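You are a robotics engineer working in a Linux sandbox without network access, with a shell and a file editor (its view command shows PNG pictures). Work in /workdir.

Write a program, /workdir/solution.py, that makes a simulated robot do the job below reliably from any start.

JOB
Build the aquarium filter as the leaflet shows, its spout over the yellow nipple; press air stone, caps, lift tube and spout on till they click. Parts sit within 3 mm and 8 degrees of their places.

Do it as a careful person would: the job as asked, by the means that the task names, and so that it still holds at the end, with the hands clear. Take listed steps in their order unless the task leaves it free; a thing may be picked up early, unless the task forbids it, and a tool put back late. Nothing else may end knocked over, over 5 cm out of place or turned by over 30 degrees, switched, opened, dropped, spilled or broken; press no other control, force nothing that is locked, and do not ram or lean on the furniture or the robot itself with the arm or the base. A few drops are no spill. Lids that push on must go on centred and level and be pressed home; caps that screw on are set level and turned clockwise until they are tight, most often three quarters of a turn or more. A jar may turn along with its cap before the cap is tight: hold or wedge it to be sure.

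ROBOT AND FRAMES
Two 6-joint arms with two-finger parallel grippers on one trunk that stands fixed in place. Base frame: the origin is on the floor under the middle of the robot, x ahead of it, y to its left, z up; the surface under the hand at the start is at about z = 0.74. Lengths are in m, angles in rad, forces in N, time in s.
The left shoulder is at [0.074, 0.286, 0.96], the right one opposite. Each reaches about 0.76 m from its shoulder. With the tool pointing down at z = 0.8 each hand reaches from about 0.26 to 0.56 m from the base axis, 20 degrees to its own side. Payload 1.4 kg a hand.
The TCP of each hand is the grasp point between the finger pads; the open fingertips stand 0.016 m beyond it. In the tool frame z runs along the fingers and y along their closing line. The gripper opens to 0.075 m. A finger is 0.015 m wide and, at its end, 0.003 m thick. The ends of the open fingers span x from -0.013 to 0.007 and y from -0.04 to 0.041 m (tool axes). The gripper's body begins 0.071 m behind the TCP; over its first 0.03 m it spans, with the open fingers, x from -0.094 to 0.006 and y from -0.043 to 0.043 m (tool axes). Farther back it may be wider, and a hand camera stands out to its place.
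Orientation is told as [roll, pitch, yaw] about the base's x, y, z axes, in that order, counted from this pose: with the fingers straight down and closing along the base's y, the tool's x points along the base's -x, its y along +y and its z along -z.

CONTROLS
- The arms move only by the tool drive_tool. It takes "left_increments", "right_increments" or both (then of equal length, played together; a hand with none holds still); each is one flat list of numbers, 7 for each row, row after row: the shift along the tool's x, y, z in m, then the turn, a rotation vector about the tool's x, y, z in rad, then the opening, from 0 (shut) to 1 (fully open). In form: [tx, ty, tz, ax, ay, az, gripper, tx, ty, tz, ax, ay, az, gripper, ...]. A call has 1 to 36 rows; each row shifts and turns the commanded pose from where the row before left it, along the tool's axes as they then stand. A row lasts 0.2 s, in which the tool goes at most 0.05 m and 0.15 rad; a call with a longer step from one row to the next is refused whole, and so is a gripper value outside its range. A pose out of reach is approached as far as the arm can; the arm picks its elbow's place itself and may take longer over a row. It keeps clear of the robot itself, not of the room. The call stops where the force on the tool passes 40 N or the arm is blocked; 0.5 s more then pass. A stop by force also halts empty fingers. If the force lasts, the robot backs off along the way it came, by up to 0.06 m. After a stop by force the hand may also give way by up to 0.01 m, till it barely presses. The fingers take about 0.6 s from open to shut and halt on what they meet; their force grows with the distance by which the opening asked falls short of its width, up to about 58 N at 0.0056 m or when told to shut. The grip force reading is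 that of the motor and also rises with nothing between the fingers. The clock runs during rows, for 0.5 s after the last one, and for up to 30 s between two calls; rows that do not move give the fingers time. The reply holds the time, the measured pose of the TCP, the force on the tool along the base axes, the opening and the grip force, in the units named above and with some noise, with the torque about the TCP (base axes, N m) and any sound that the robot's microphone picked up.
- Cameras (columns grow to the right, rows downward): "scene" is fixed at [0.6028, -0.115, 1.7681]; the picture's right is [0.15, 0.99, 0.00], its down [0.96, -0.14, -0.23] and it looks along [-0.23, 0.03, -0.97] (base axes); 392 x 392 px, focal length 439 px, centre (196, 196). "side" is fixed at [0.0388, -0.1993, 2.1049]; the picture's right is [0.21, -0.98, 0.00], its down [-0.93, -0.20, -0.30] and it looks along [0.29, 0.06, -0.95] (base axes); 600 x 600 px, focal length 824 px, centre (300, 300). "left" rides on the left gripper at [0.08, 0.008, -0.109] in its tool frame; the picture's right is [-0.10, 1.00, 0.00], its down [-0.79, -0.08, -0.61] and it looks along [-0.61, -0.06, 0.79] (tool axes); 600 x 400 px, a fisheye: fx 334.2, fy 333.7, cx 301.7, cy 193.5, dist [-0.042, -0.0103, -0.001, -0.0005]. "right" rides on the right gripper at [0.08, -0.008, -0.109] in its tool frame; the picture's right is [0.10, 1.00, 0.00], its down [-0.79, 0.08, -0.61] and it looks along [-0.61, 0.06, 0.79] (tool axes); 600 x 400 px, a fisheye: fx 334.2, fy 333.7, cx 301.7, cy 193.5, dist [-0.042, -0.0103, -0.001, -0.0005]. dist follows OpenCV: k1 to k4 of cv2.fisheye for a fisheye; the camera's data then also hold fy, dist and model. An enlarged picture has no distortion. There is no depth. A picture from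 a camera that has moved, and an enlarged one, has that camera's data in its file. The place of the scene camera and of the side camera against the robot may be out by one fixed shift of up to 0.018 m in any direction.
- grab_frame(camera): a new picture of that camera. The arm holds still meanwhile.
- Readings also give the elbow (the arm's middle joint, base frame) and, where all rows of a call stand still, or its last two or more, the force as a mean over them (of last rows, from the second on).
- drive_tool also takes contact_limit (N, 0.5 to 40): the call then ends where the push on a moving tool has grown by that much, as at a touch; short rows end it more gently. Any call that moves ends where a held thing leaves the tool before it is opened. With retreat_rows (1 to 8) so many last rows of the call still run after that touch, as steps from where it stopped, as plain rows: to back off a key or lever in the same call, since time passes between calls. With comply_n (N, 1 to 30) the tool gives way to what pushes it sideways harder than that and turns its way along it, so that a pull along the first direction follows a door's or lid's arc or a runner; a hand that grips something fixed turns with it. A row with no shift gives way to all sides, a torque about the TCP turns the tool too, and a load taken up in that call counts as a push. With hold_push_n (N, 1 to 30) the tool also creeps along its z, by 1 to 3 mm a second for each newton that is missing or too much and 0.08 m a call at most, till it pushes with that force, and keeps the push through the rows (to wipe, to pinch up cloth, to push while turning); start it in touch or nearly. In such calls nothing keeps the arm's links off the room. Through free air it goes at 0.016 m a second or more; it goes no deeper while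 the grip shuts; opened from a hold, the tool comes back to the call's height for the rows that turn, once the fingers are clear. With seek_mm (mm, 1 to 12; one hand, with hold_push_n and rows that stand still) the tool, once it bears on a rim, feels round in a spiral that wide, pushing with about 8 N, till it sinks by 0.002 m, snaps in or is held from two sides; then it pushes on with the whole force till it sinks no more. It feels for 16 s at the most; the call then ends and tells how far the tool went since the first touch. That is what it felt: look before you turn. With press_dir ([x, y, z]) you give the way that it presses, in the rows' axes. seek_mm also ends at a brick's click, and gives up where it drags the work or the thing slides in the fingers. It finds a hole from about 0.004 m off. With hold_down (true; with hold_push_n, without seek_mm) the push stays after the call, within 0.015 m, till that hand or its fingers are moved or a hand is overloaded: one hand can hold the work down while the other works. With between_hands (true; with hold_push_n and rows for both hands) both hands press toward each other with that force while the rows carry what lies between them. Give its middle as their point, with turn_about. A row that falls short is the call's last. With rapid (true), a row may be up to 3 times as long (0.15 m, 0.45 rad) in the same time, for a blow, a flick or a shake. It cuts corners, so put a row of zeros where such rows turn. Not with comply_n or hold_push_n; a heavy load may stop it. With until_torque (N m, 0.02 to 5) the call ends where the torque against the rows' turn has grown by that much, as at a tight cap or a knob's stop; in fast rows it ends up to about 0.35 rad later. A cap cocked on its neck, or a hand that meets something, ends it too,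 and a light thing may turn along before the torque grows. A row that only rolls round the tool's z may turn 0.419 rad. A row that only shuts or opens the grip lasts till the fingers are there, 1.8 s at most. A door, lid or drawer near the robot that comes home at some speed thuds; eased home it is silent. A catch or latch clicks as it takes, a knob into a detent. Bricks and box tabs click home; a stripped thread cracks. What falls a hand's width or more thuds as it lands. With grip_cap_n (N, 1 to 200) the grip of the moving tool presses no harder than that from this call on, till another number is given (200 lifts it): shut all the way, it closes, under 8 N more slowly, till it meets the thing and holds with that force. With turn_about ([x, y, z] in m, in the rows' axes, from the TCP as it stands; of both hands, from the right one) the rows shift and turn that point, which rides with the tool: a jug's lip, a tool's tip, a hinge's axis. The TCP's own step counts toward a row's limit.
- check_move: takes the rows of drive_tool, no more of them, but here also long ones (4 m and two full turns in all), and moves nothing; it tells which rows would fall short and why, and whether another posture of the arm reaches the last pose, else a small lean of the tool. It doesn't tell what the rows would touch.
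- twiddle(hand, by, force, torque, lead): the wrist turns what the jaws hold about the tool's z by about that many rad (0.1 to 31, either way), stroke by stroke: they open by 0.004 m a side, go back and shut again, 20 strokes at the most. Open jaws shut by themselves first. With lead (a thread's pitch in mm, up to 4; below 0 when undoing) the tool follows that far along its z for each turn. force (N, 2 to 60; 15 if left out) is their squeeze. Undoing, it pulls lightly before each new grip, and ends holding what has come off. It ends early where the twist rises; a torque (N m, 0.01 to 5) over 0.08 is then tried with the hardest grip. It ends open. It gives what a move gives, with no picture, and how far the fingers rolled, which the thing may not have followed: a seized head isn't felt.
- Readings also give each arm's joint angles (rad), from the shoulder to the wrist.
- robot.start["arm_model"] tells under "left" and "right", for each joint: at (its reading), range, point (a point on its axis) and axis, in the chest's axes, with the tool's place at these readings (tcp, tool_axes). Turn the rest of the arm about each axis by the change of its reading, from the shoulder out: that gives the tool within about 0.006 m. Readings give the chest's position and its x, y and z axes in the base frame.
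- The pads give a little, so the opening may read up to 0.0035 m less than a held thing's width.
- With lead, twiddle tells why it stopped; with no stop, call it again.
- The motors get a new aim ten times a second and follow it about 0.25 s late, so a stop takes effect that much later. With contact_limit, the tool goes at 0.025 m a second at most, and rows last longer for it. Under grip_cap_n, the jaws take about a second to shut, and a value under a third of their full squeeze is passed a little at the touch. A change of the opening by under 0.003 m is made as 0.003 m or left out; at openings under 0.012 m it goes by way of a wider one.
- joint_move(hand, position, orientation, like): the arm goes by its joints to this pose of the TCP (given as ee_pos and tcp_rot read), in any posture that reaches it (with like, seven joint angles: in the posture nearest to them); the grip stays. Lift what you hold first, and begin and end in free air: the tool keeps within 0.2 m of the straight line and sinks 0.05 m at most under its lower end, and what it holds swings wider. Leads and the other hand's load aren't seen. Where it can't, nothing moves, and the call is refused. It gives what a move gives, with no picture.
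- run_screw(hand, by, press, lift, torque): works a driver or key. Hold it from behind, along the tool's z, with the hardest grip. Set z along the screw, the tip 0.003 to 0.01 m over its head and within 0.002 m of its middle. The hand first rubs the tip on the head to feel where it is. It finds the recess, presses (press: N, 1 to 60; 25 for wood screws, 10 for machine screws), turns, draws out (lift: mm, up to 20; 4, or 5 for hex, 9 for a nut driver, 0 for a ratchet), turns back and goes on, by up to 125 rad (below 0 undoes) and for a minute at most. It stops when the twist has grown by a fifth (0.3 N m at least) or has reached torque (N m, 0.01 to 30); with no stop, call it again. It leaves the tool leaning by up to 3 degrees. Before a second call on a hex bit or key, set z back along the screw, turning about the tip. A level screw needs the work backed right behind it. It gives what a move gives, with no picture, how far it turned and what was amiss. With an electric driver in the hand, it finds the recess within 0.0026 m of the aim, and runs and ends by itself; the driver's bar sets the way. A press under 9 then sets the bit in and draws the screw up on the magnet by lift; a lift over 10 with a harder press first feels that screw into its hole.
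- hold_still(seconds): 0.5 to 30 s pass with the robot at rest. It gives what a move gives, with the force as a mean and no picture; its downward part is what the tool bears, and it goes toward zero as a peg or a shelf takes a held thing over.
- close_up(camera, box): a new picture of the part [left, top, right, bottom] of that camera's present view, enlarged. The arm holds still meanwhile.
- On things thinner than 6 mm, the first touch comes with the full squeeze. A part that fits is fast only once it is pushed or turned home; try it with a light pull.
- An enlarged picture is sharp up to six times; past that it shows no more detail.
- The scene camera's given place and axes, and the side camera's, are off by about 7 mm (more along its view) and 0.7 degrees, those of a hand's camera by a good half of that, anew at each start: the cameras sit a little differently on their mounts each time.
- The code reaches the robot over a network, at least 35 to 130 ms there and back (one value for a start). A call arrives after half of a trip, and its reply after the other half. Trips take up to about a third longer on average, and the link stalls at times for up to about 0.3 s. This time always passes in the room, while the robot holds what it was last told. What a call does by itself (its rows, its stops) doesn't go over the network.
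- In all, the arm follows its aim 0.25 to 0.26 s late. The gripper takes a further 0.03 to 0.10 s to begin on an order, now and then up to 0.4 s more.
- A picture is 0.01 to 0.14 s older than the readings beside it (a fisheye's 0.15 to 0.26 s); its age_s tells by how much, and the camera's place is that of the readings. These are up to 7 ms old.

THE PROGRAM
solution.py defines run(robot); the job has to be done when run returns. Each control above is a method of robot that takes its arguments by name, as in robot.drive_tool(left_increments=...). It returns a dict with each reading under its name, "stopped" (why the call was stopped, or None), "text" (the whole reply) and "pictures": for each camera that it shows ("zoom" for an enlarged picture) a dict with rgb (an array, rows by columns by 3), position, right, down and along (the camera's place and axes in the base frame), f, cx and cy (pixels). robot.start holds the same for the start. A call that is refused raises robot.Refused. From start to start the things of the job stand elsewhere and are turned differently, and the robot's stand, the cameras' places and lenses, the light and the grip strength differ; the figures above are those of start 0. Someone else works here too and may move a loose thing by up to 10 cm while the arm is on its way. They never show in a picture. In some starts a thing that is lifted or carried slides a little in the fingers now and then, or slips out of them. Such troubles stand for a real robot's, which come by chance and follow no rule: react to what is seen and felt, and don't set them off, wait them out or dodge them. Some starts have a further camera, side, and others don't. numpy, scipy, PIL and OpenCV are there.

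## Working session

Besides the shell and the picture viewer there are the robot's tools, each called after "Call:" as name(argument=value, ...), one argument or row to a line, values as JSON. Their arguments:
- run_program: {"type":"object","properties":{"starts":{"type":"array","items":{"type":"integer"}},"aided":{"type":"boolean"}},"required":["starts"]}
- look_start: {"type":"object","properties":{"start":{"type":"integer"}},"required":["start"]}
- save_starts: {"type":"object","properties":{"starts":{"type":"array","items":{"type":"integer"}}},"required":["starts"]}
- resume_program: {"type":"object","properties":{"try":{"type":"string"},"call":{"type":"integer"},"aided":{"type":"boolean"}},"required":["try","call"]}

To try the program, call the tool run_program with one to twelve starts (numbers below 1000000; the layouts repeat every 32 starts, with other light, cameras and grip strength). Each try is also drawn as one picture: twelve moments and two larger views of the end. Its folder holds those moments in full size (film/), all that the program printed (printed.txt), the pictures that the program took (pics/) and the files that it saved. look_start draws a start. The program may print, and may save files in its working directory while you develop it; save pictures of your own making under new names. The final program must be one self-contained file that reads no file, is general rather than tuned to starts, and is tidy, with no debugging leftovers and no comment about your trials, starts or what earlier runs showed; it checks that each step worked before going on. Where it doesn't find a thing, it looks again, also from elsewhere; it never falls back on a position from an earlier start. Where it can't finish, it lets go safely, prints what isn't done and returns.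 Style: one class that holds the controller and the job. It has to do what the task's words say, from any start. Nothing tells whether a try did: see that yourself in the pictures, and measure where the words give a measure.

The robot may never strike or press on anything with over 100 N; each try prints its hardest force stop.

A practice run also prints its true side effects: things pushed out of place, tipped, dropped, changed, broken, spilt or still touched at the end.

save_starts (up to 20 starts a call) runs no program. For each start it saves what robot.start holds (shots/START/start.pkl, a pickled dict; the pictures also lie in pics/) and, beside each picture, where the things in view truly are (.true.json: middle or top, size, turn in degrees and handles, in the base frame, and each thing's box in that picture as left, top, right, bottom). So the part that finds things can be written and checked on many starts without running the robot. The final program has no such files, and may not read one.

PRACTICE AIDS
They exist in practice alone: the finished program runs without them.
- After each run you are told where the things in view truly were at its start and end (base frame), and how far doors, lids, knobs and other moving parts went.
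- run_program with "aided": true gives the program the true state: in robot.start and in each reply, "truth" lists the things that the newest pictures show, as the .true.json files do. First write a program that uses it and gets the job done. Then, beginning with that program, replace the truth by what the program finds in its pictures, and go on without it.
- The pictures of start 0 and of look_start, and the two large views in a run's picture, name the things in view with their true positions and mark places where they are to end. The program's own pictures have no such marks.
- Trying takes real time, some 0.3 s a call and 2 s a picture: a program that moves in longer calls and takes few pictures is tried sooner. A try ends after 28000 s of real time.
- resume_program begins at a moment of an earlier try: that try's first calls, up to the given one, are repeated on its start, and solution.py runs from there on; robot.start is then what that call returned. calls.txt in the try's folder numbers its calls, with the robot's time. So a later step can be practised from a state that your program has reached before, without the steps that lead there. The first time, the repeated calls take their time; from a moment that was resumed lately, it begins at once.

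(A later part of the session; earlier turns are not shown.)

```bash
cd /workdir; cat src/70_work.py
```

```text
    # ------------------------------------------------------------ looking from here and there

    def look(self, camera, points=None):
        view = self.picture(camera, points) or self.picture(camera)
        self.observe(view, self.things)
        return view

    def survey(self, hand):
        """Looks over the table from several postures, which teaches the arm's errors."""
        side, views = SIDE[hand], []
        middle = self.pose(self.base)[1, 3] / 2 if self.things else 0.0
        for x, y, z, heading, tilt, lean in SURVEY:
            turn = rz(side * heading) @ ry(-tilt) @ rx(side * lean) @ FINGERS_DOWN
            q = self.joints_for(hand, frame(turn, (x, middle + side * y, TABLE + z)))
            self.travel(hand, np.clip(q, JOINT_LOW + 0.1, JOINT_HIGH - 0.1), WIDEST)
            views.append(self.picture(hand))
            self.register(views[-1])
        self.park(hand)
        return views

    def face(self, hand, points, own=None, apart=()):
        """Brings a hand's camera to where it sees most of the points, and not as these eyes do."""
        whole, world, middle = self.cameras[hand], self.obstacles(hand), points.mean(0)
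        points = points[::len(points) // 40 + 1]
        hulls, best = self.arm_hulls(OTHER[hand], False), (np.inf, self.arms[hand].q)
        for heading, dip, distance in itertools.product(
                np.radians(np.arange(-140, 141, 20)), (0.4, 0.7, 1.0, 1.3), (0.22, 0.3, 0.4)):
            turn = rz(heading) @ ry(dip - 0.91) @ FINGERS_DOWN
            tool = frame(turn, middle - turn @ moved(whole.mount, distance * UP))
            q, pose = self.joints_for(hand, tool), tool @ whole.mount
            cost = self.strains(hand, tool) + 3 * distance + 0.5 * dip + sum(
                (pose[:3, 2] @ (middle - eye) / norm(middle - eye)) ** 4 for eye in apart)
            if (cost < best[0] and free_height(tool, OPEN_HAND) > 0.05
                    and moved(tool, OPEN_HAND)[:, 0].min() > 0.15
                    and hand_room(hand, q, tool, WIDEST, world) > 0.029):
                view = Record(**{**vars(whole), 'pose': pose,
                                 'screens': [planes @ pose for planes in hulls]})
                cost -= 3 * np.log(0.02 + 0.98 * self.in_sight(view, points, own).mean())
                best = min(best, (cost, q), key=lambda choice: choice[0])
        self.travel(hand, best[1], WIDEST)

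    # ------------------------------------------------------------ handling

    def lose(self, thing, why):
        self.forget(thing)
        raise RuntimeError(f'the {thing.kind} {why}')

    def refit(self, view, thing, poses, spread):
        """Tries a thing at these poses, and keeps the best one if it fits plainly better."""
        match, link = np.fmax(GOOD_MATCH, support(view, thing) + 0.09), thing.link
        for pose in poses:
            self.expect(thing, pose, spread, thing.hand, thing.built)
            fit = self.fit(view, thing, pose, self.uncertainty(view, thing))
            if fit and fit.match > match:
                match, link = fit.match, thing.link
        thing.link = link
        self.observe(view, self.things)

    def seek(self, view, thing, grids, spread):
        """Where a view doubts a thing, searches grids of other poses for it."""
        if support(view, thing) < GOOD_MATCH:
            poses = best_of(view, thing.kind, grids, 2 * MM)
            self.refit(view, thing, [self.pose(thing), *poses], spread)

    def check_nozzle(self, thing, view):
        """Searches all round for the spout's nozzle, as its body fits however it is turned."""
        if thing.kind == 'spout' and fits_of([view], [thing]):
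            grids = [self.pose(thing)[None] @ frame(rz(angle)) for angle in np.arange(0, 6.28, 0.05)]
            self.refit(view, thing, best_of(view, 'spout', grids, 1.5 * MM), [MM] * 3 + [0.03] * 3)

    def check_resting(self, thing, view):
        """Follows a loose thing that was nudged, and gives up one that is gone."""
        pose = self.pose(thing)
        spread = resting_spread(pose, 3 * MM, 0.06)
        turned = [frame(rz(angle) @ pose[:3, :3], pose[:3, 3]) for angle in np.linspace(-0.4, 0.4, 9)]
        self.seek(view, thing, [nudged(one, np.eye(3)[:2], (8, 8), 2 * MM) for one in turned], spread)
        self.check_nozzle(thing, view)
        if thing.kind == 'air stone':
            self.refit(view, thing, [self.pose(thing) @ COLLAR_AT_OTHER_END], spread)
        if support(view, thing) < POOR_MATCH:
            self.lose(thing, 'is not where it was')

    def check_filter(self, view, newcomer=None):
        """Follows the base if it was nudged; gives up if a fair view of it doesn't fit."""
        parts = [thing for thing in self.assembly() if thing is not newcomer]
        for doubt in (2 * MM, 6 * MM):
            if support(view, *parts) < GOOD_MATCH:
                self.lay(self.base, self.pose(self.base), doubt)
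                self.observe(view, self.things)
        if support(view, *parts) < POOR_MATCH and len(fits_of([view], parts)) >= min(len(parts), 3):
            raise RuntimeError('the base is not where it was')

    def check_target(self, thing, view):
        """Makes sure that a thing and its neighbours are where the hand expects them."""
        self.check_filter(view)
        for other in self.loose():
            near = norm((self.pose(other) - self.pose(thing))[:3, 3]) < 0.2
            if other is thing or near and support(view, other) < NO_MATCH:
                self.check_resting(other, view)

    def target(self, thing, way):
        """The tool's pose for a way to hold a thing, where the thing is now known to be."""
        return spun_like(thing.kind, self.pose(thing), way.tool @ inverse(way.hold)) @ way.hold

    def approach(self, thing, way):
        """Brings a hand close over a thing, and looks twice on the way that it is still there."""
        hand = way.hand
        self.park(OTHER[hand])
        self.travel(hand, self.joints_for(hand, raised(self.target(thing, way), HOVER)), way.gape)
        self.check_target(thing, self.look(hand))
        tool = self.target(thing, way)
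        if (norm(untwist(inverse(way.tool) @ tool)[3:]) > 0.45
                or self.room_at(hand, tool, way.gape, self.obstacles(hand, thing)) < -MM
                or free_height(tool, np.vstack(gripper_corners(way.gape))) < -2 * MM):
            raise RuntimeError(f'the {thing.kind} needs another grip')
        self.settle(hand, raised(tool, 0.018), 3 * MM)
        view = self.look(hand, self.skin(thing))
        if any(fit.match < NO_MATCH for fit in fits_of([view], [thing])):
            self.lose(thing, 'is gone')

    def grasp(self, thing, way):
        hand, arm, step = way.hand, self.arms[way.hand], STEPS[thing.kind]
        self.approach(thing, way)
        self.settle(hand, raised(self.target(thing, way), 0.005), 2 * MM)
        self.settle(hand, self.target(thing, way), MM)
        if step.squeeze:
            self.set_fingers(hand, 0, grip_cap_n=step.squeeze)
        else:
            self.set_fingers(hand, way.grip.width - SQUASH, grip_cap_n=200)
            arm.order = arm.opening
        if not -6.5 * MM < arm.opening - way.grip.width < 3 * MM:
            self.lose(thing, 'was missed')
        off = untwist(inverse(self.tool(hand)) @ self.target(thing, way)) * (1, 0, 1, 0, 1, 0)
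        self.expect(thing, self.tool(hand) @ twist(off) @ inverse(way.hold),
                    (MM, 0.4 * MM, MM, 0.015, 0.02, 0.015), hand)
        thing.way = way

    def take(self, thing, way):
        self.grasp(thing, way)
        self.rise(way.hand)
        self.measure_hold(thing, way.hand)

    def rise(self, hand, height=HOVER):
        self.straight(hand, raised(self.tool(hand), height))

    def gripped(self, thing):
        return self.arms[thing.hand].opening > 0.6 * thing.way.grip.width

    def measure_hold(self, thing, camera, more=np.zeros((0, 3))):
        """Looks how a thing sits in the fingers, where it may have slid or turned."""
        if not self.gripped(thing):
            self.lose(thing, 'slipped out')
        view, tool = self.look(camera, np.vstack([self.skin(thing), more])), self.tool(thing.hand)
        if camera == thing.hand and support(view, thing) < POOR_MATCH:
            view = self.look(camera, np.vstack([self.skin(thing) + aside for aside in (-0.015, 0.015)]))
        hold = inverse(tool) @ self.pose(thing)
        grids = [nudged(tool @ frame(ry(angle)) @ hold, tool.T[0:3:2, :3], (8, 8), 2 * MM)
                 for angle in np.linspace(-1, 1, 21)]
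        at_first = support(view, thing)
        self.seek(view, thing, grids, (3 * MM, 0.5 * MM, 3 * MM, 0.02, 0.08, 0.02))
        self.check_nozzle(thing, view)
        if camera == thing.hand and np.fmax(at_first, support(view, thing)) < POOR_MATCH:
            raise RuntimeError(f'the {thing.kind} is not seen in the hand')
        return view

    def grip_index(self, thing):
        """The planned grip that is most like the way in which a thing is held now."""
        hold = inverse(self.pose(thing)) @ self.tool(thing.hand)
        gaps = [norm((grip.poses - hold) * (1, 1, 1, 40), axis=(1, 2)).min()
                for grip in GRIPS[thing.kind]]
        gaps[thing.way.index] -= 0.15
        return int(np.argmin(gaps))

    def tool_to_put(self, thing, pose):
        """The tool's pose that brings the thing in it to a pose, with the least spin."""
        now = self.pose(thing)
        return spun_like(thing.kind, pose, now) @ inverse(now) @ self.tool(thing.hand)

    def bring(self, thing, pose, tolerance):
        foot = (inverse(self.tool(thing.hand)) @ self.pose(thing))[:3, 3]
        return self.settle(thing.hand, self.tool_to_put(thing, pose), tolerance, foot, 0.3)

    def put_down(self, thing, way, rest):
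        hand = thing.hand
        self.travel(hand, self.joints_for(hand, raised(way.tool, HOVER)))
        self.look(hand)
        self.bring(thing, raised(rest, 0.006), 3 * MM)
        self.let_go(thing, way, rest)

    def let_go(self, thing, way, rest):
        hand = thing.hand
        self.straight(hand, self.tool_to_put(thing, raised(rest, -MM)), free=False)
        pose = self.pose(thing)
        self.set_fingers(hand, way.gape)
        self.lay(thing, frame(rest[:3, :3], (*pose[:2, 3], rest[2, 3])), 5 * MM)
        self.back_off(hand)
        self.check_resting(thing, self.look(hand))

    def put_away(self, thing):
        """Frees a hand by putting its thing down at a spare place, if possible as it can rest."""
        hand, place = thing.hand, self.pose(thing)[:3, 3] - self.pose(self.base)[:3, 3]
        self.park(OTHER[hand])
        if norm(place[:2]) < POST_SPACING + 0.015:
            self.rise(hand, max(STEPS[thing.kind].entry + 0.015 - place[2], MM))
        worlds, index = self.worlds(thing), self.grip_index(thing)
        hold = inverse(self.tool(hand)) @ self.pose(thing)
        tool = frame(rz(-SIDE[hand]) @ FINGERS_DOWN, self.spare_places(worlds[hand])[0])
        lowest = free_height(tool, np.vstack([OPEN_HAND, moved(hold, SKIN[thing.kind])]))
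        best = Record(cost=np.inf, tool=raised(tool, 2 * MM - lowest), gape=thing.way.gape)
        rest = best.tool @ hold
        for stop in self.stops(thing.kind, worlds):
            if stop.least[hand][index] < best.cost:
                way = self.best_way(stop, hand, index)
                best, rest = (way, stop.pose) if way.cost < best.cost else (best, rest)
        self.put_down(thing, best, rest)

    def lean(self, hand, point, force):
        """Pushes a point of the hand straight down with this force, and not at all sideways."""
        arm, mount = self.arms[hand], self.arm_mount(hand)
        slope = point_jacobian(hand, arm.q + self.joint_errors(hand, arm.q),
                               moved(inverse(mount), point))
        arm.push = -force * mount[2, :3] @ slope
        self.drive(hand, joint_line(arm.aim, arm.q + arm.push / STIFFNESS, 3))
```

```bash
cd /workdir; cat src/10_poses.py src/20_arm.py src/30_parts.py
```

```text
"""Builds the aquarium filter of the leaflet with the two-armed robot.

The parts are found by colour and outline, and measured by fitting their shapes to the edges in
the pictures. All measurements go into one least-squares estimate, which also learns the errors
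of the arms and the cameras. Each part is then gripped in a way that suits both its resting place
and its seat, measured in the hand, set on, pressed home where it has to click, and checked.

Poses are 4 x 4 matrices and twists are (shift, rotation vector), in metres and radians.
"""
import itertools
import operator
from types import SimpleNamespace as Record

import cv2
import numpy as np
from scipy.linalg import block_diag, cho_factor, cho_solve
from scipy.ndimage import gaussian_filter1d
from scipy.spatial import ConvexHull
from scipy.spatial.transform import Rotation

MM = 0.001
TABLE = 0.74
UP = np.array([0.0, 0.0, 1.0])
FINGERS_DOWN = np.diag([-1.0, 1.0, -1.0])
COST = operator.attrgetter('cost')
norm = np.linalg.norm


# ---------------------------------------------------------------- poses

def rx(angle):
    c, s = np.cos(angle), np.sin(angle)
    return np.array([[1, 0, 0], [0, c, -s], [0, s, c]])


def ry(angle):
    c, s = np.cos(angle), np.sin(angle)
    return np.array([[c, 0, s], [0, 1, 0], [-s, 0, c]])


def rz(angle):
    c, s = np.cos(angle), np.sin(angle)
    return np.array([[c, -s, 0], [s, c, 0], [0, 0, 1]])


def frame(turn, place=(0, 0, 0)):
    pose = np.eye(4)
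    pose[:3, :3] = turn
    pose[:3, 3] = place
    return pose


def shift(x, y, z):
    return frame(np.eye(3), (x, y, z))


def raised(pose, height):
    return shift(0, 0, height) @ pose


def inverse(pose):
    return frame(pose[:3, :3].T, -pose[:3, 3] @ pose[:3, :3])


def moved(pose, points):
    return points @ pose[:3, :3].T + pose[:3, 3]


def skew(v):
    return np.array([[0, -v[2], v[1]], [v[2], 0, -v[0]], [-v[1], v[0], 0]])


def twist(x):
    return frame(cv2.Rodrigues(np.array(x[3:], float))[0], x[:3])


def twist_slope(x):
    """The motion, in the outer axes, that a small change of a twist's numbers makes."""
    slope = np.eye(6)
    slope[3:, 3:] += skew(x[3:]) / 2 + skew(x[3:]) @ skew(x[3:]) / 6
    slope[:3, 3:] = skew(x[:3]) @ slope[3:, 3:]
    return slope


def untwist(pose):
    axis = np.array([pose[2, 1] - pose[1, 2], pose[0, 2] - pose[2, 0], pose[1, 0] - pose[0, 1]])
    size = norm(axis) + 1e-12
    angle = np.arctan2(size, pose[0, 0] + pose[1, 1] + pose[2, 2] - 1)
    return np.concatenate([pose[:3, 3], axis * angle / size])


def adjoint(pose):
    """Takes a twist in the pose's own axes to the same motion in the outer axes."""
    matrix = np.zeros((6, 6))
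    matrix[:3, :3] = matrix[3:, 3:] = pose[:3, :3]
    matrix[:3, 3:] = skew(pose[:3, 3]) @ pose[:3, :3]
    return matrix


def tether(pose, spread, pivot=None):
    """The weight on a pose's own twist, for a spread in the outer axes round a pivot."""
    pivot = pose[:3, 3] if pivot is None else pivot
    scaled = adjoint(shift(*-pivot) @ pose) / np.array(spread)[:, None]
    return scaled.T @ scaled


def nudged(pose, ways, counts, step):
    """The pose, shifted to each point of a grid of so many steps along the given directions."""
    grid = np.array(list(itertools.product(*(range(-count, count + 1) for count in counts))))
    poses = np.tile(pose, (len(grid), 1, 1))
    poses[:, :3, 3] += step * grid @ np.array(ways)
    return poses


# ---------------------------------------------------------------- the arms

SIDE = {'left': 1.0, 'right': -1.0}
OTHER = {'left': 'right', 'right': 'left'}
ROOT = {hand: np.array([0.06, 0.3 * side, 0.96]) for hand, side in SIDE.items()}
SHOULDER, UPPER_ARM, WRIST = 0.02, 0.264, 0.074
FOREARM = np.array([-0.06, 0.0, 0.245])
PALM_TO_TCP = np.array([0.044, 0.0, 0.1663])
JOINT_LOW = np.array([-2.0, -1.536, 0.4, -1.536, -1.4, -2.059])
JOINT_HIGH = np.array([2.0, 2.059, 3.05, 1.536, 1.4, 2.059])
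PARKED = {hand: np.array([side * 0.9, -0.25, 1.9, 1.35, 0, 0]) for hand, side in SIDE.items()}
TRUNK_EDGE = (0.174, 0.885)
WIDEST, FINGERTIP = 0.075, 0.016
STIFFNESS = np.array([80.0, 80.0, 80.0, 10.0, 10.0, 10.0])
FRICTION_LAG = np.array([0.004, 0.012, 0.010, 0.006, 0.006, 0.005])

# The errors of an arm, with their spreads: its mount, then for each joint the offset, the sag per
# N m, the play and the change as the elbow straightens, and last the mount of the hand's camera.
ARM_SPREAD = np.array([0.012] * 3 + [0.015] * 3 + [0.03] * 3 + [0.06] * 3 + [0.0005] * 3
                      + [0.003] * 3 + [0.0006] * 6 + [0.02, 0.06, 0.1, 0.04, 0.005, 0.005]
                      + [0.003] * 3 + [0.005] * 3)
SAG = np.array([1.7, 1.0, 0.8, 5.5, 5.5, 5.5]) / 1000
PLAY = np.array([2.6, 2.6, 2.6, 1.8, 2.1, 1.9]) / 1000
USUAL_ERRORS = np.concatenate([np.zeros(6), SAG, PLAY, np.zeros(6)])
CAMERA_SPREAD = np.array([0.015] * 3 + [0.012] * 3)


def chain(hand, q):
    """The tool's pose at these joint angles, each joint's axis and a point on it."""
    yaw = rz(q[0])
    pitch = yaw @ ry(q[1] + q[2] + q[3])
    turn = pitch @ rx(q[4]) @ rz(q[5])
    shoulder = ROOT[hand] + SHOULDER * yaw[:, 0]
    elbow = shoulder + UPPER_ARM * (yaw @ ry(q[1]))[:, 2]
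    wrist = elbow + yaw @ ry(q[1] + q[2]) @ FOREARM
    palm = wrist + WRIST * pitch[:, 2]
    axes = np.array([UP, yaw[:, 1], yaw[:, 1], yaw[:, 1], pitch[:, 0], turn[:, 2]])
    points = np.array([ROOT[hand], shoulder, elbow, wrist, palm, palm])
    return frame(turn, palm + turn @ PALM_TO_TCP), axes, points


def forward(hand, q):
    return chain(hand, q)[0]


def backward(hand, tool):
    """Joint angles for a tool pose, or for many; the arm is stretched toward one too far off."""
    x, y, z = np.moveaxis(tool[..., :3, 3] - tool[..., :3, :3] @ PALM_TO_TCP - ROOT[hand], -1, 0)
    yaw = np.arctan2(y, x)
    ahead = np.cos(yaw) * tool[..., 0, 2] + np.sin(yaw) * tool[..., 1, 2]
    aside = [np.cos(yaw) * tool[..., 1, i] - np.sin(yaw) * tool[..., 0, i] for i in range(3)]
    pitch = np.arctan2(ahead, tool[..., 2, 2]) % (2 * np.pi)
    out = np.hypot(x, y) - SHOULDER - WRIST * np.sin(pitch)
    up = z - WRIST * np.cos(pitch)
    a, b = UPPER_ARM, np.hypot(FOREARM[0], FOREARM[2])
    bend = np.arccos(np.clip((out * out + up * up - a * a - b * b) / (2 * a * b), -1, 1))
    lift = np.arctan2(out, up) - np.arctan2(b * np.sin(bend), a + b * np.cos(bend))
    elbow = bend - np.arctan2(FOREARM[0], FOREARM[2])
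    lean = np.arctan2(-aside[2], np.hypot(aside[0], aside[1]))
    roll = np.arctan2(aside[0], aside[1])
    return np.stack([yaw, lift, elbow, pitch - lift - elbow, lean, roll], -1)


def bones(hand, q):
    """The arm as rods with a radius: upper arm, forearm, wrist and the motor that juts from it."""
    _, axes, joints = chain(hand, q)
    ends = [*joints[1:5], joints[4] - 0.065 * axes[4]]
    return list(zip(ends, ends[1:], (0.05, 0.05, 0.05, 0.04)))


def joint_room(q):
    return np.minimum(q - JOINT_LOW, JOINT_HIGH - q).min(-1)


def joint_line(a, b, count):
    return list(np.linspace(a, b, count + 1)[1:])


def tool_step(hand, a, b):
    return untwist(inverse(forward(hand, a)) @ forward(hand, b))


def row_count(hand, a, b):
    """How many rows a move between two sets of joint angles takes at the usual pace."""
    step = tool_step(hand, a, b)
    return max(norm(step[:3]) / 0.035, norm(step[3:]) / 0.11, abs(b - a).max() / 0.18)


def point_jacobian(hand, q, point):
    _, axes, points = chain(hand, q)
    return np.cross(axes, point - points).T


def read_joints(reply, hand):
    """The six joint angles of a reply, sharpened by its finer reading of the TCP."""
    a, sign = reply[hand + '_joint angles'], -SIDE[hand]
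    q = np.array([sign * a[0], a[1], a[3], a[4], sign * (a[5] - np.pi / 2), sign * a[6]])
    tcp = forward(hand, q)[:3, 3]
    slope = point_jacobian(hand, q, tcp)
    miss = np.array(reply[hand + '_ee_pos']) - tcp
    return q + slope.T @ np.linalg.solve(slope @ slope.T + 0.01 * np.eye(3), miss)


def weight_torques(hand, q):
    """Roughly what each joint bears of the arm's own weight."""
    tool, axes, points = chain(hand, q)
    middles = (points + np.vstack([points[1:], tool[:3, 3] - 0.036 * tool[:3, 0]])) / 2
    weights = np.array([[0.0], [12.7], [8.8], [4.4], [3.9], [5.9]])
    beyond = np.triu(np.ones((6, 6)))
    moments = beyond @ (weights * middles) - beyond @ weights * points
    return axes[:, 1] * moments[:, 0] - axes[:, 0] * moments[:, 1]


def error_causes(hand, q, heading=0.0, push=0.0):
    """How far each joint is off its reading for one unit of each of the joints' errors."""
    torques = weight_torques(hand, q) - heading * FRICTION_LAG * STIFFNESS / 2 - 0.7 * push
    return np.hstack([np.eye(6), np.diag(torques), np.diag(np.tanh(torques / 0.06)),
                      np.eye(6) * min(max(1 - q[2], 0), 0.5)])


def gripper_corners(opening):
    """The hand as convex pieces, each by its corners in the tool frame."""
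    finger = ([(6.5, 16, 2.5), (-5, 16, 2.5), (6.5, -12, 8.5), (-30, -12, 8.5)],
              [(6.5, -12, 8.5), (-30, -12, 8.5), (-55, -36, 17), (6.5, -52, 23), (6.5, -68, 23),
               (-55, -68, 23), (-55, -52, 23)],
              [(-55, -36, 17), (-92, -52, 23), (-92, -68, 23), (-55, -68, 23), (-55, -52, 23)])
    pieces = [[(x, side * (opening / MM / 2 + y), z) for x, z, thick in part for y in (0, thick)]
              for part in finger for side in (1, -1)]
    boxes = (((-94, 7), (-45, 45), (-92, -62)), ((-76, -12), (-32, 32), (-200, -90)),
             ((-15, 76), (-12, 12), (-129, -113)))
    pieces += [list(itertools.product(*box)) for box in boxes]
    camera = ((88, -103), (101, -121), (85, -134), (71, -116))
    pieces.append([(x, y, z) for x, z in camera for y in (-23, 23)])
    return [np.array(corners) * MM for corners in pieces]


def hull_planes(corners):
    return np.unique(ConvexHull(corners).equations.round(6), axis=0)


def hull_distance(planes, points):
    return (planes[:, :3] @ points.T + planes[:, 3:]).max(0)


def hull_hides(planes, points, eye):
    """Which of the points a convex body hides from the eye."""
    a = planes[:, :3] @ points.T + planes[:, 3:]
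    b = planes[:, :3] @ eye[:, None] + planes[:, 3:]
    t = a / (a - b + 1e-15)
    enter = np.where((a > 0) & (b <= 0), t, 0).max(0)
    leave = np.where((a <= 0) & (b > 0), t, 1).min(0)
    return ~((a > 0) & (b > 0)).any(0) & (enter < leave)


OPEN_HAND = np.vstack(gripper_corners(WIDEST))
SHUT_HAND = [hull_planes(corners) for corners in gripper_corners(0)]
FINGER_PLANES, BODY_PLANES = SHUT_HAND[0:6:2], SHUT_HAND[6:]


def finger_distance(opening, points):
    """How far points in the tool frame are from the nearer finger."""
    folded = np.column_stack([points[:, 0], abs(points[:, 1]) - opening / 2, points[:, 2]])
    return np.min([hull_distance(planes, folded) for planes in FINGER_PLANES], 0)


def body_distance(points):
    return np.min([hull_distance(planes, points) for planes in BODY_PLANES], 0)


def segment_distance(a, b, points):
    share = np.clip((points - a) @ (b - a) / ((b - a) @ (b - a)), 0, 1)
    return norm(points - a - share[:, None] * (b - a), axis=1)


# ---------------------------------------------------------------- the parts

GREEN, BLUE, BLACK, YELLOW, CREAM, SKY, WHITE, CLEAR, GREY = range(9)
POST_SPACING, POST_TOP, PLATE_TOP = 60 * MM, 139 * MM, 21.3 * MM


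def lathe(colour, profile, pose=np.eye(4), core=(0, 0)):
    """A turned body from its (radius, height) profile in mm; a core spreads it into a slab."""
    return Record(colour=colour, profile=np.array(profile) * MM, pose=pose,
                  core=np.array(core) * MM)


def bead(colour, radius, height):
    return lathe(colour, [(10.6, 0), (radius - 2, 0), (radius, 2), (radius, height - 2),
                          (radius - 2, height), (10.6, height), (8.6, height - 2), (8.6, 2)])


def post(side):
    return lathe(GREY, [(0, 21.3), (8, 21.3), (8, 134.3), (5.2, 139), (0, 139)],
                 shift(0, side * POST_SPACING, 0))


# Each part stands as it is built in, with its origin at its foot; nipple and nozzle point to -x.
# Its last body is the one by whose colour it is sought.
SHAPES = {
    'base': [lathe(BLACK, [(0, 0), (24, 0), (25, 1), (25, 20.3), (24, 21.3), (0, 21.3)],
                   core=(15, 70)),
             post(1), post(-1),
             lathe(BLACK, [(0, 21.3), (10.5, 21.3), (10.5, 31.9), (9.1, 33.3), (2.1, 33.3),
                           (2.1, 42.4), (0, 42.4)]),
             lathe(YELLOW, [(0, 21.3), (7, 21.3), (7, 25.3), (3, 25.3), (3, 36), (1.8, 37.2),
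                            (0, 37.2)], shift(-30 * MM, 0, 0))],
    'air stone': [lathe(WHITE, [(3.3, 0), (7, 0), (7, 10.5), (2.3, 10.5), (2.3, 1)]),
                  lathe(SKY, [(0, 10.5), (7.1, 10.5), (7.1, 26.7), (5.3, 28.5), (0, 28.5)])],
    'cup': [lathe(GREEN, [(8.6, 0), (28, 0), (28, 35.5), (26, 35.5), (24.5, 34), (24.5, 4),
                          (8.6, 4)])],
    'ring': [bead(CREAM, 23, 25)],
    'lid': [lathe(GREEN, [(8.6, 0), (24, 0), (24, 6), (28, 6), (28, 13.5), (8.6, 13.5)])],
    'black sponge': [bead(BLACK, 28, 35)],
    'blue sponge': [bead(BLUE, 28, 25)],
    'cap': [lathe(BLACK, [(8.3, 0), (13.2, 0), (13.2, 11.2), (11, 16.7), (0, 16.7), (0, 13),
                          (8.3, 13)])],
    'lift tube': [lathe(GREEN, [(12.3, 0), (16.8, 0), (16.8, 11.8), (10.8, 11.8), (10.8, 1.5)]),
                  lathe(CLEAR, [(11.5, 11.8), (12.5, 11.8), (12.5, 145), (11.5, 145)])],
    'spout': [lathe(GREEN, [(8, 10), (10.4, 10), (10.4, 35.8), (8, 35.8)],
                    frame(ry(-np.pi / 2), (0, 0, 26 * MM))),
              lathe(GREEN, [(14.4, 0), (16.2, 0), (16.2, 34.2), (10.8, 42), (0, 42), (0, 14),
                            (12.9, 14), (12.9, 1.5)])],
}


def middle_of(body):
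    return moved(body.pose, (body.profile[:, 1].min() + body.profile[:, 1].max()) / 2 * UP)


def round_about(body, radius, step):
    """Directions round a lathe body, about a step apart, and the centre that each starts from."""
    count = int(min(max(2 * np.pi * radius / step, 8), 120))
    angles = (np.arange(count) + 0.5) * 2 * np.pi / count
    ways = np.column_stack([np.cos(angles), np.sin(angles)])
    centres = np.sign(ways) * body.core
    if body.core.any():
        for way in np.array([(1, 0), (-1, 0), (0, 1), (0, -1)]):
            along = way[::-1] * body.core
            spread = np.linspace(-1, 1, int(min(max(2 * norm(along) / step, 2), 60)))[:, None]
            ways = np.vstack([ways, way + 0 * spread])
            centres = np.vstack([centres, way * body.core + spread * along])
    return ways, centres


def surface(shape, step):
    """Points all over a shape."""
    points = []
    for body in shape:
        for a, b in zip(body.profile, np.roll(body.profile, -1, 0)):
            for radius, z in np.linspace(a, b, int(norm(b - a) / step) + 1, endpoint=False):
                ways, centres = round_about(body, radius, step)
                ring = np.column_stack([centres + radius * ways, np.full(len(ways), z)])
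                points.append(moved(body.pose, ring))
    return np.vstack(points)


def lathe_hides(body, points, eye):
    """Which of the points a lathe body hides from the eye, all in the body's frame."""
    ray = eye - points
    if body.core.any():
        high = np.append(body.core + 0.85 * body.profile[:, 0].max(), body.profile[:, 1].max() - MM)
        a, b = (high * (-1, -1, 0) - points) / ray, (high - points) / ray
        return np.maximum(np.minimum(a, b).max(1), 0) < np.maximum(a, b).min(1)
    radius, z = body.profile.T
    grow, rise = (np.roll(body.profile, -1, 0) - body.profile).T
    climb = np.where(abs(ray[:, 2:]) < 1e-7, 1e-7, ray[:, 2:])
    t0, t1 = (z - points[:, 2:]) / climb, np.where(abs(rise) < 1e-6, 1e-6, rise) / climb
    x0, y0 = points[:, :1] + t0 * ray[:, :1], points[:, 1:2] + t0 * ray[:, 1:2]
    x1, y1 = t1 * ray[:, :1], t1 * ray[:, 1:2]
    a = x1 * x1 + y1 * y1 - grow * grow + 1e-18
    b = x0 * x1 + y0 * y1 - radius * grow
    square = b * b - a * (x0 * x0 + y0 * y0 - radius * radius)
    root = np.sqrt(np.maximum(square, 0))
    hit = np.zeros(square.shape, bool)
    for s in ((-b - root) / a, (-b + root) / a):
        hit |= (square > 0) & (abs(s - 0.5) <= 0.5) & (abs(t0 + s * t1 - 0.5) < 0.5)
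    return hit.any(1)


def shape_hides(shape, pose, points, eye):
    hidden = np.zeros(len(points), bool)
    for body in shape:
        back = inverse(pose @ body.pose)
        local, origin = moved(back, points), moved(back, eye)
        low, high = body.profile.min(0), body.profile.max(0)
        middle = (low[1] + high[1]) / 2 * UP - origin
        ahead = (local - origin) @ middle / norm(local - origin, axis=1)
        size = np.hypot(high[0] + norm(body.core), (high[1] - low[1]) / 2)
        near = ~hidden & (middle @ middle - ahead ** 2 < size ** 2)
        if near.any():
            hidden[near] = lathe_hides(body, local[near], origin)
    return hidden


EDGE_POINT = np.dtype([('at', float, 3), ('along', float, 3), ('out', float, 3),
                       ('outline', bool), ('colour', int)])


def edge_points(body, centres, ways, radius, z, along, normal, outline):
    edges = np.zeros(len(ways), EDGE_POINT)
    edges['at'][:, :2], edges['at'][:, 2] = centres + radius * ways, z
    edges['out'][:, :2], edges['out'][:, 2] = normal[0] * ways, normal[1]
    edges['along'], edges['outline'], edges['colour'] = along, outline, body.colour
    return edges


def lathe_edges(body, eye, step):
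    """The rims and the flanks of a lathe body that face the eye."""
    eye = moved(inverse(body.pose), eye)
    sides = np.roll(body.profile, -1, 0) - body.profile
    normals = sides[:, ::-1] * (1, -1) / norm(sides, axis=1)[:, None]
    found = []
    for i, (radius, z) in enumerate(body.profile):
        before, after = normals[i - 1], normals[i]
        if radius > 0:
            ways, centres = round_about(body, radius, step)
            outward = ((eye[:2] - centres) * ways).sum(1) - radius
            first, second = (n[0] * outward + n[1] * (eye[2] - z) > 0 for n in (before, after))
            keep = first | second if sides[i - 1] @ after > 0 else first & second
            along = ways[keep] @ np.array([[0, 1, 0], [-1, 0, 0]])
            found.append(edge_points(body, centres[keep], ways[keep], radius, z, along,
                                     (before + after) / norm(before + after),
                                     (first != second)[keep]))
        count = int(min(norm(sides[i]) / step + 0.6, 50))
        if after[0] > 0.1 and count and not body.core.any():
            graze = (radius - after[1] / after[0] * (eye[2] - z)) / (norm(eye[:2]) + 1e-9)
            line = body.profile[i] + np.outer((np.arange(count) + 0.5) / count, sides[i])
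            for sign in (1, -1) if abs(graze) < 1 else ():
                way = rz(np.arctan2(eye[1], eye[0]) + sign * np.arccos(graze))[:2, 0]
                found.append(edge_points(body, 0, np.tile(way, (count, 1)), line[:, :1], line[:, 1],
                                         np.append(-after[1] * way, after[0]), after, True))
    return moved_edges(body.pose, np.concatenate(found, dtype=EDGE_POINT))


def moved_edges(pose, edges):
    edges = edges.copy()
    edges['at'] = moved(pose, edges['at'])
    for field in ('along', 'out'):
        edges[field] = edges[field] @ pose[:3, :3].T
    return edges


def shape_edges(shape, eye, step):
    """The edges of a shape that it does not hide itself, in its own frame."""
    edges = np.concatenate([lathe_edges(body, eye, step) for body in shape], dtype=EDGE_POINT)
    edges = edges[~shape_hides(shape, np.eye(4), edges['at'] + 0.2 * MM * edges['out'], eye)]
    across = np.cross(edges['at'] - eye, edges['along'])
    sign = np.where((across * edges['out']).sum(1) < 0, -1, 1)
    edges['out'] = across * (sign / (norm(across, axis=1) + 1e-12))[:, None]
    outline = np.flatnonzero(edges['outline'])
    behind = eye + 4 * (edges['at'] + 0.6 * MM * edges['out'] - eye)[outline]
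    edges['outline'][outline] = ~shape_hides(shape, np.eye(4), behind, eye)
    return edges
```

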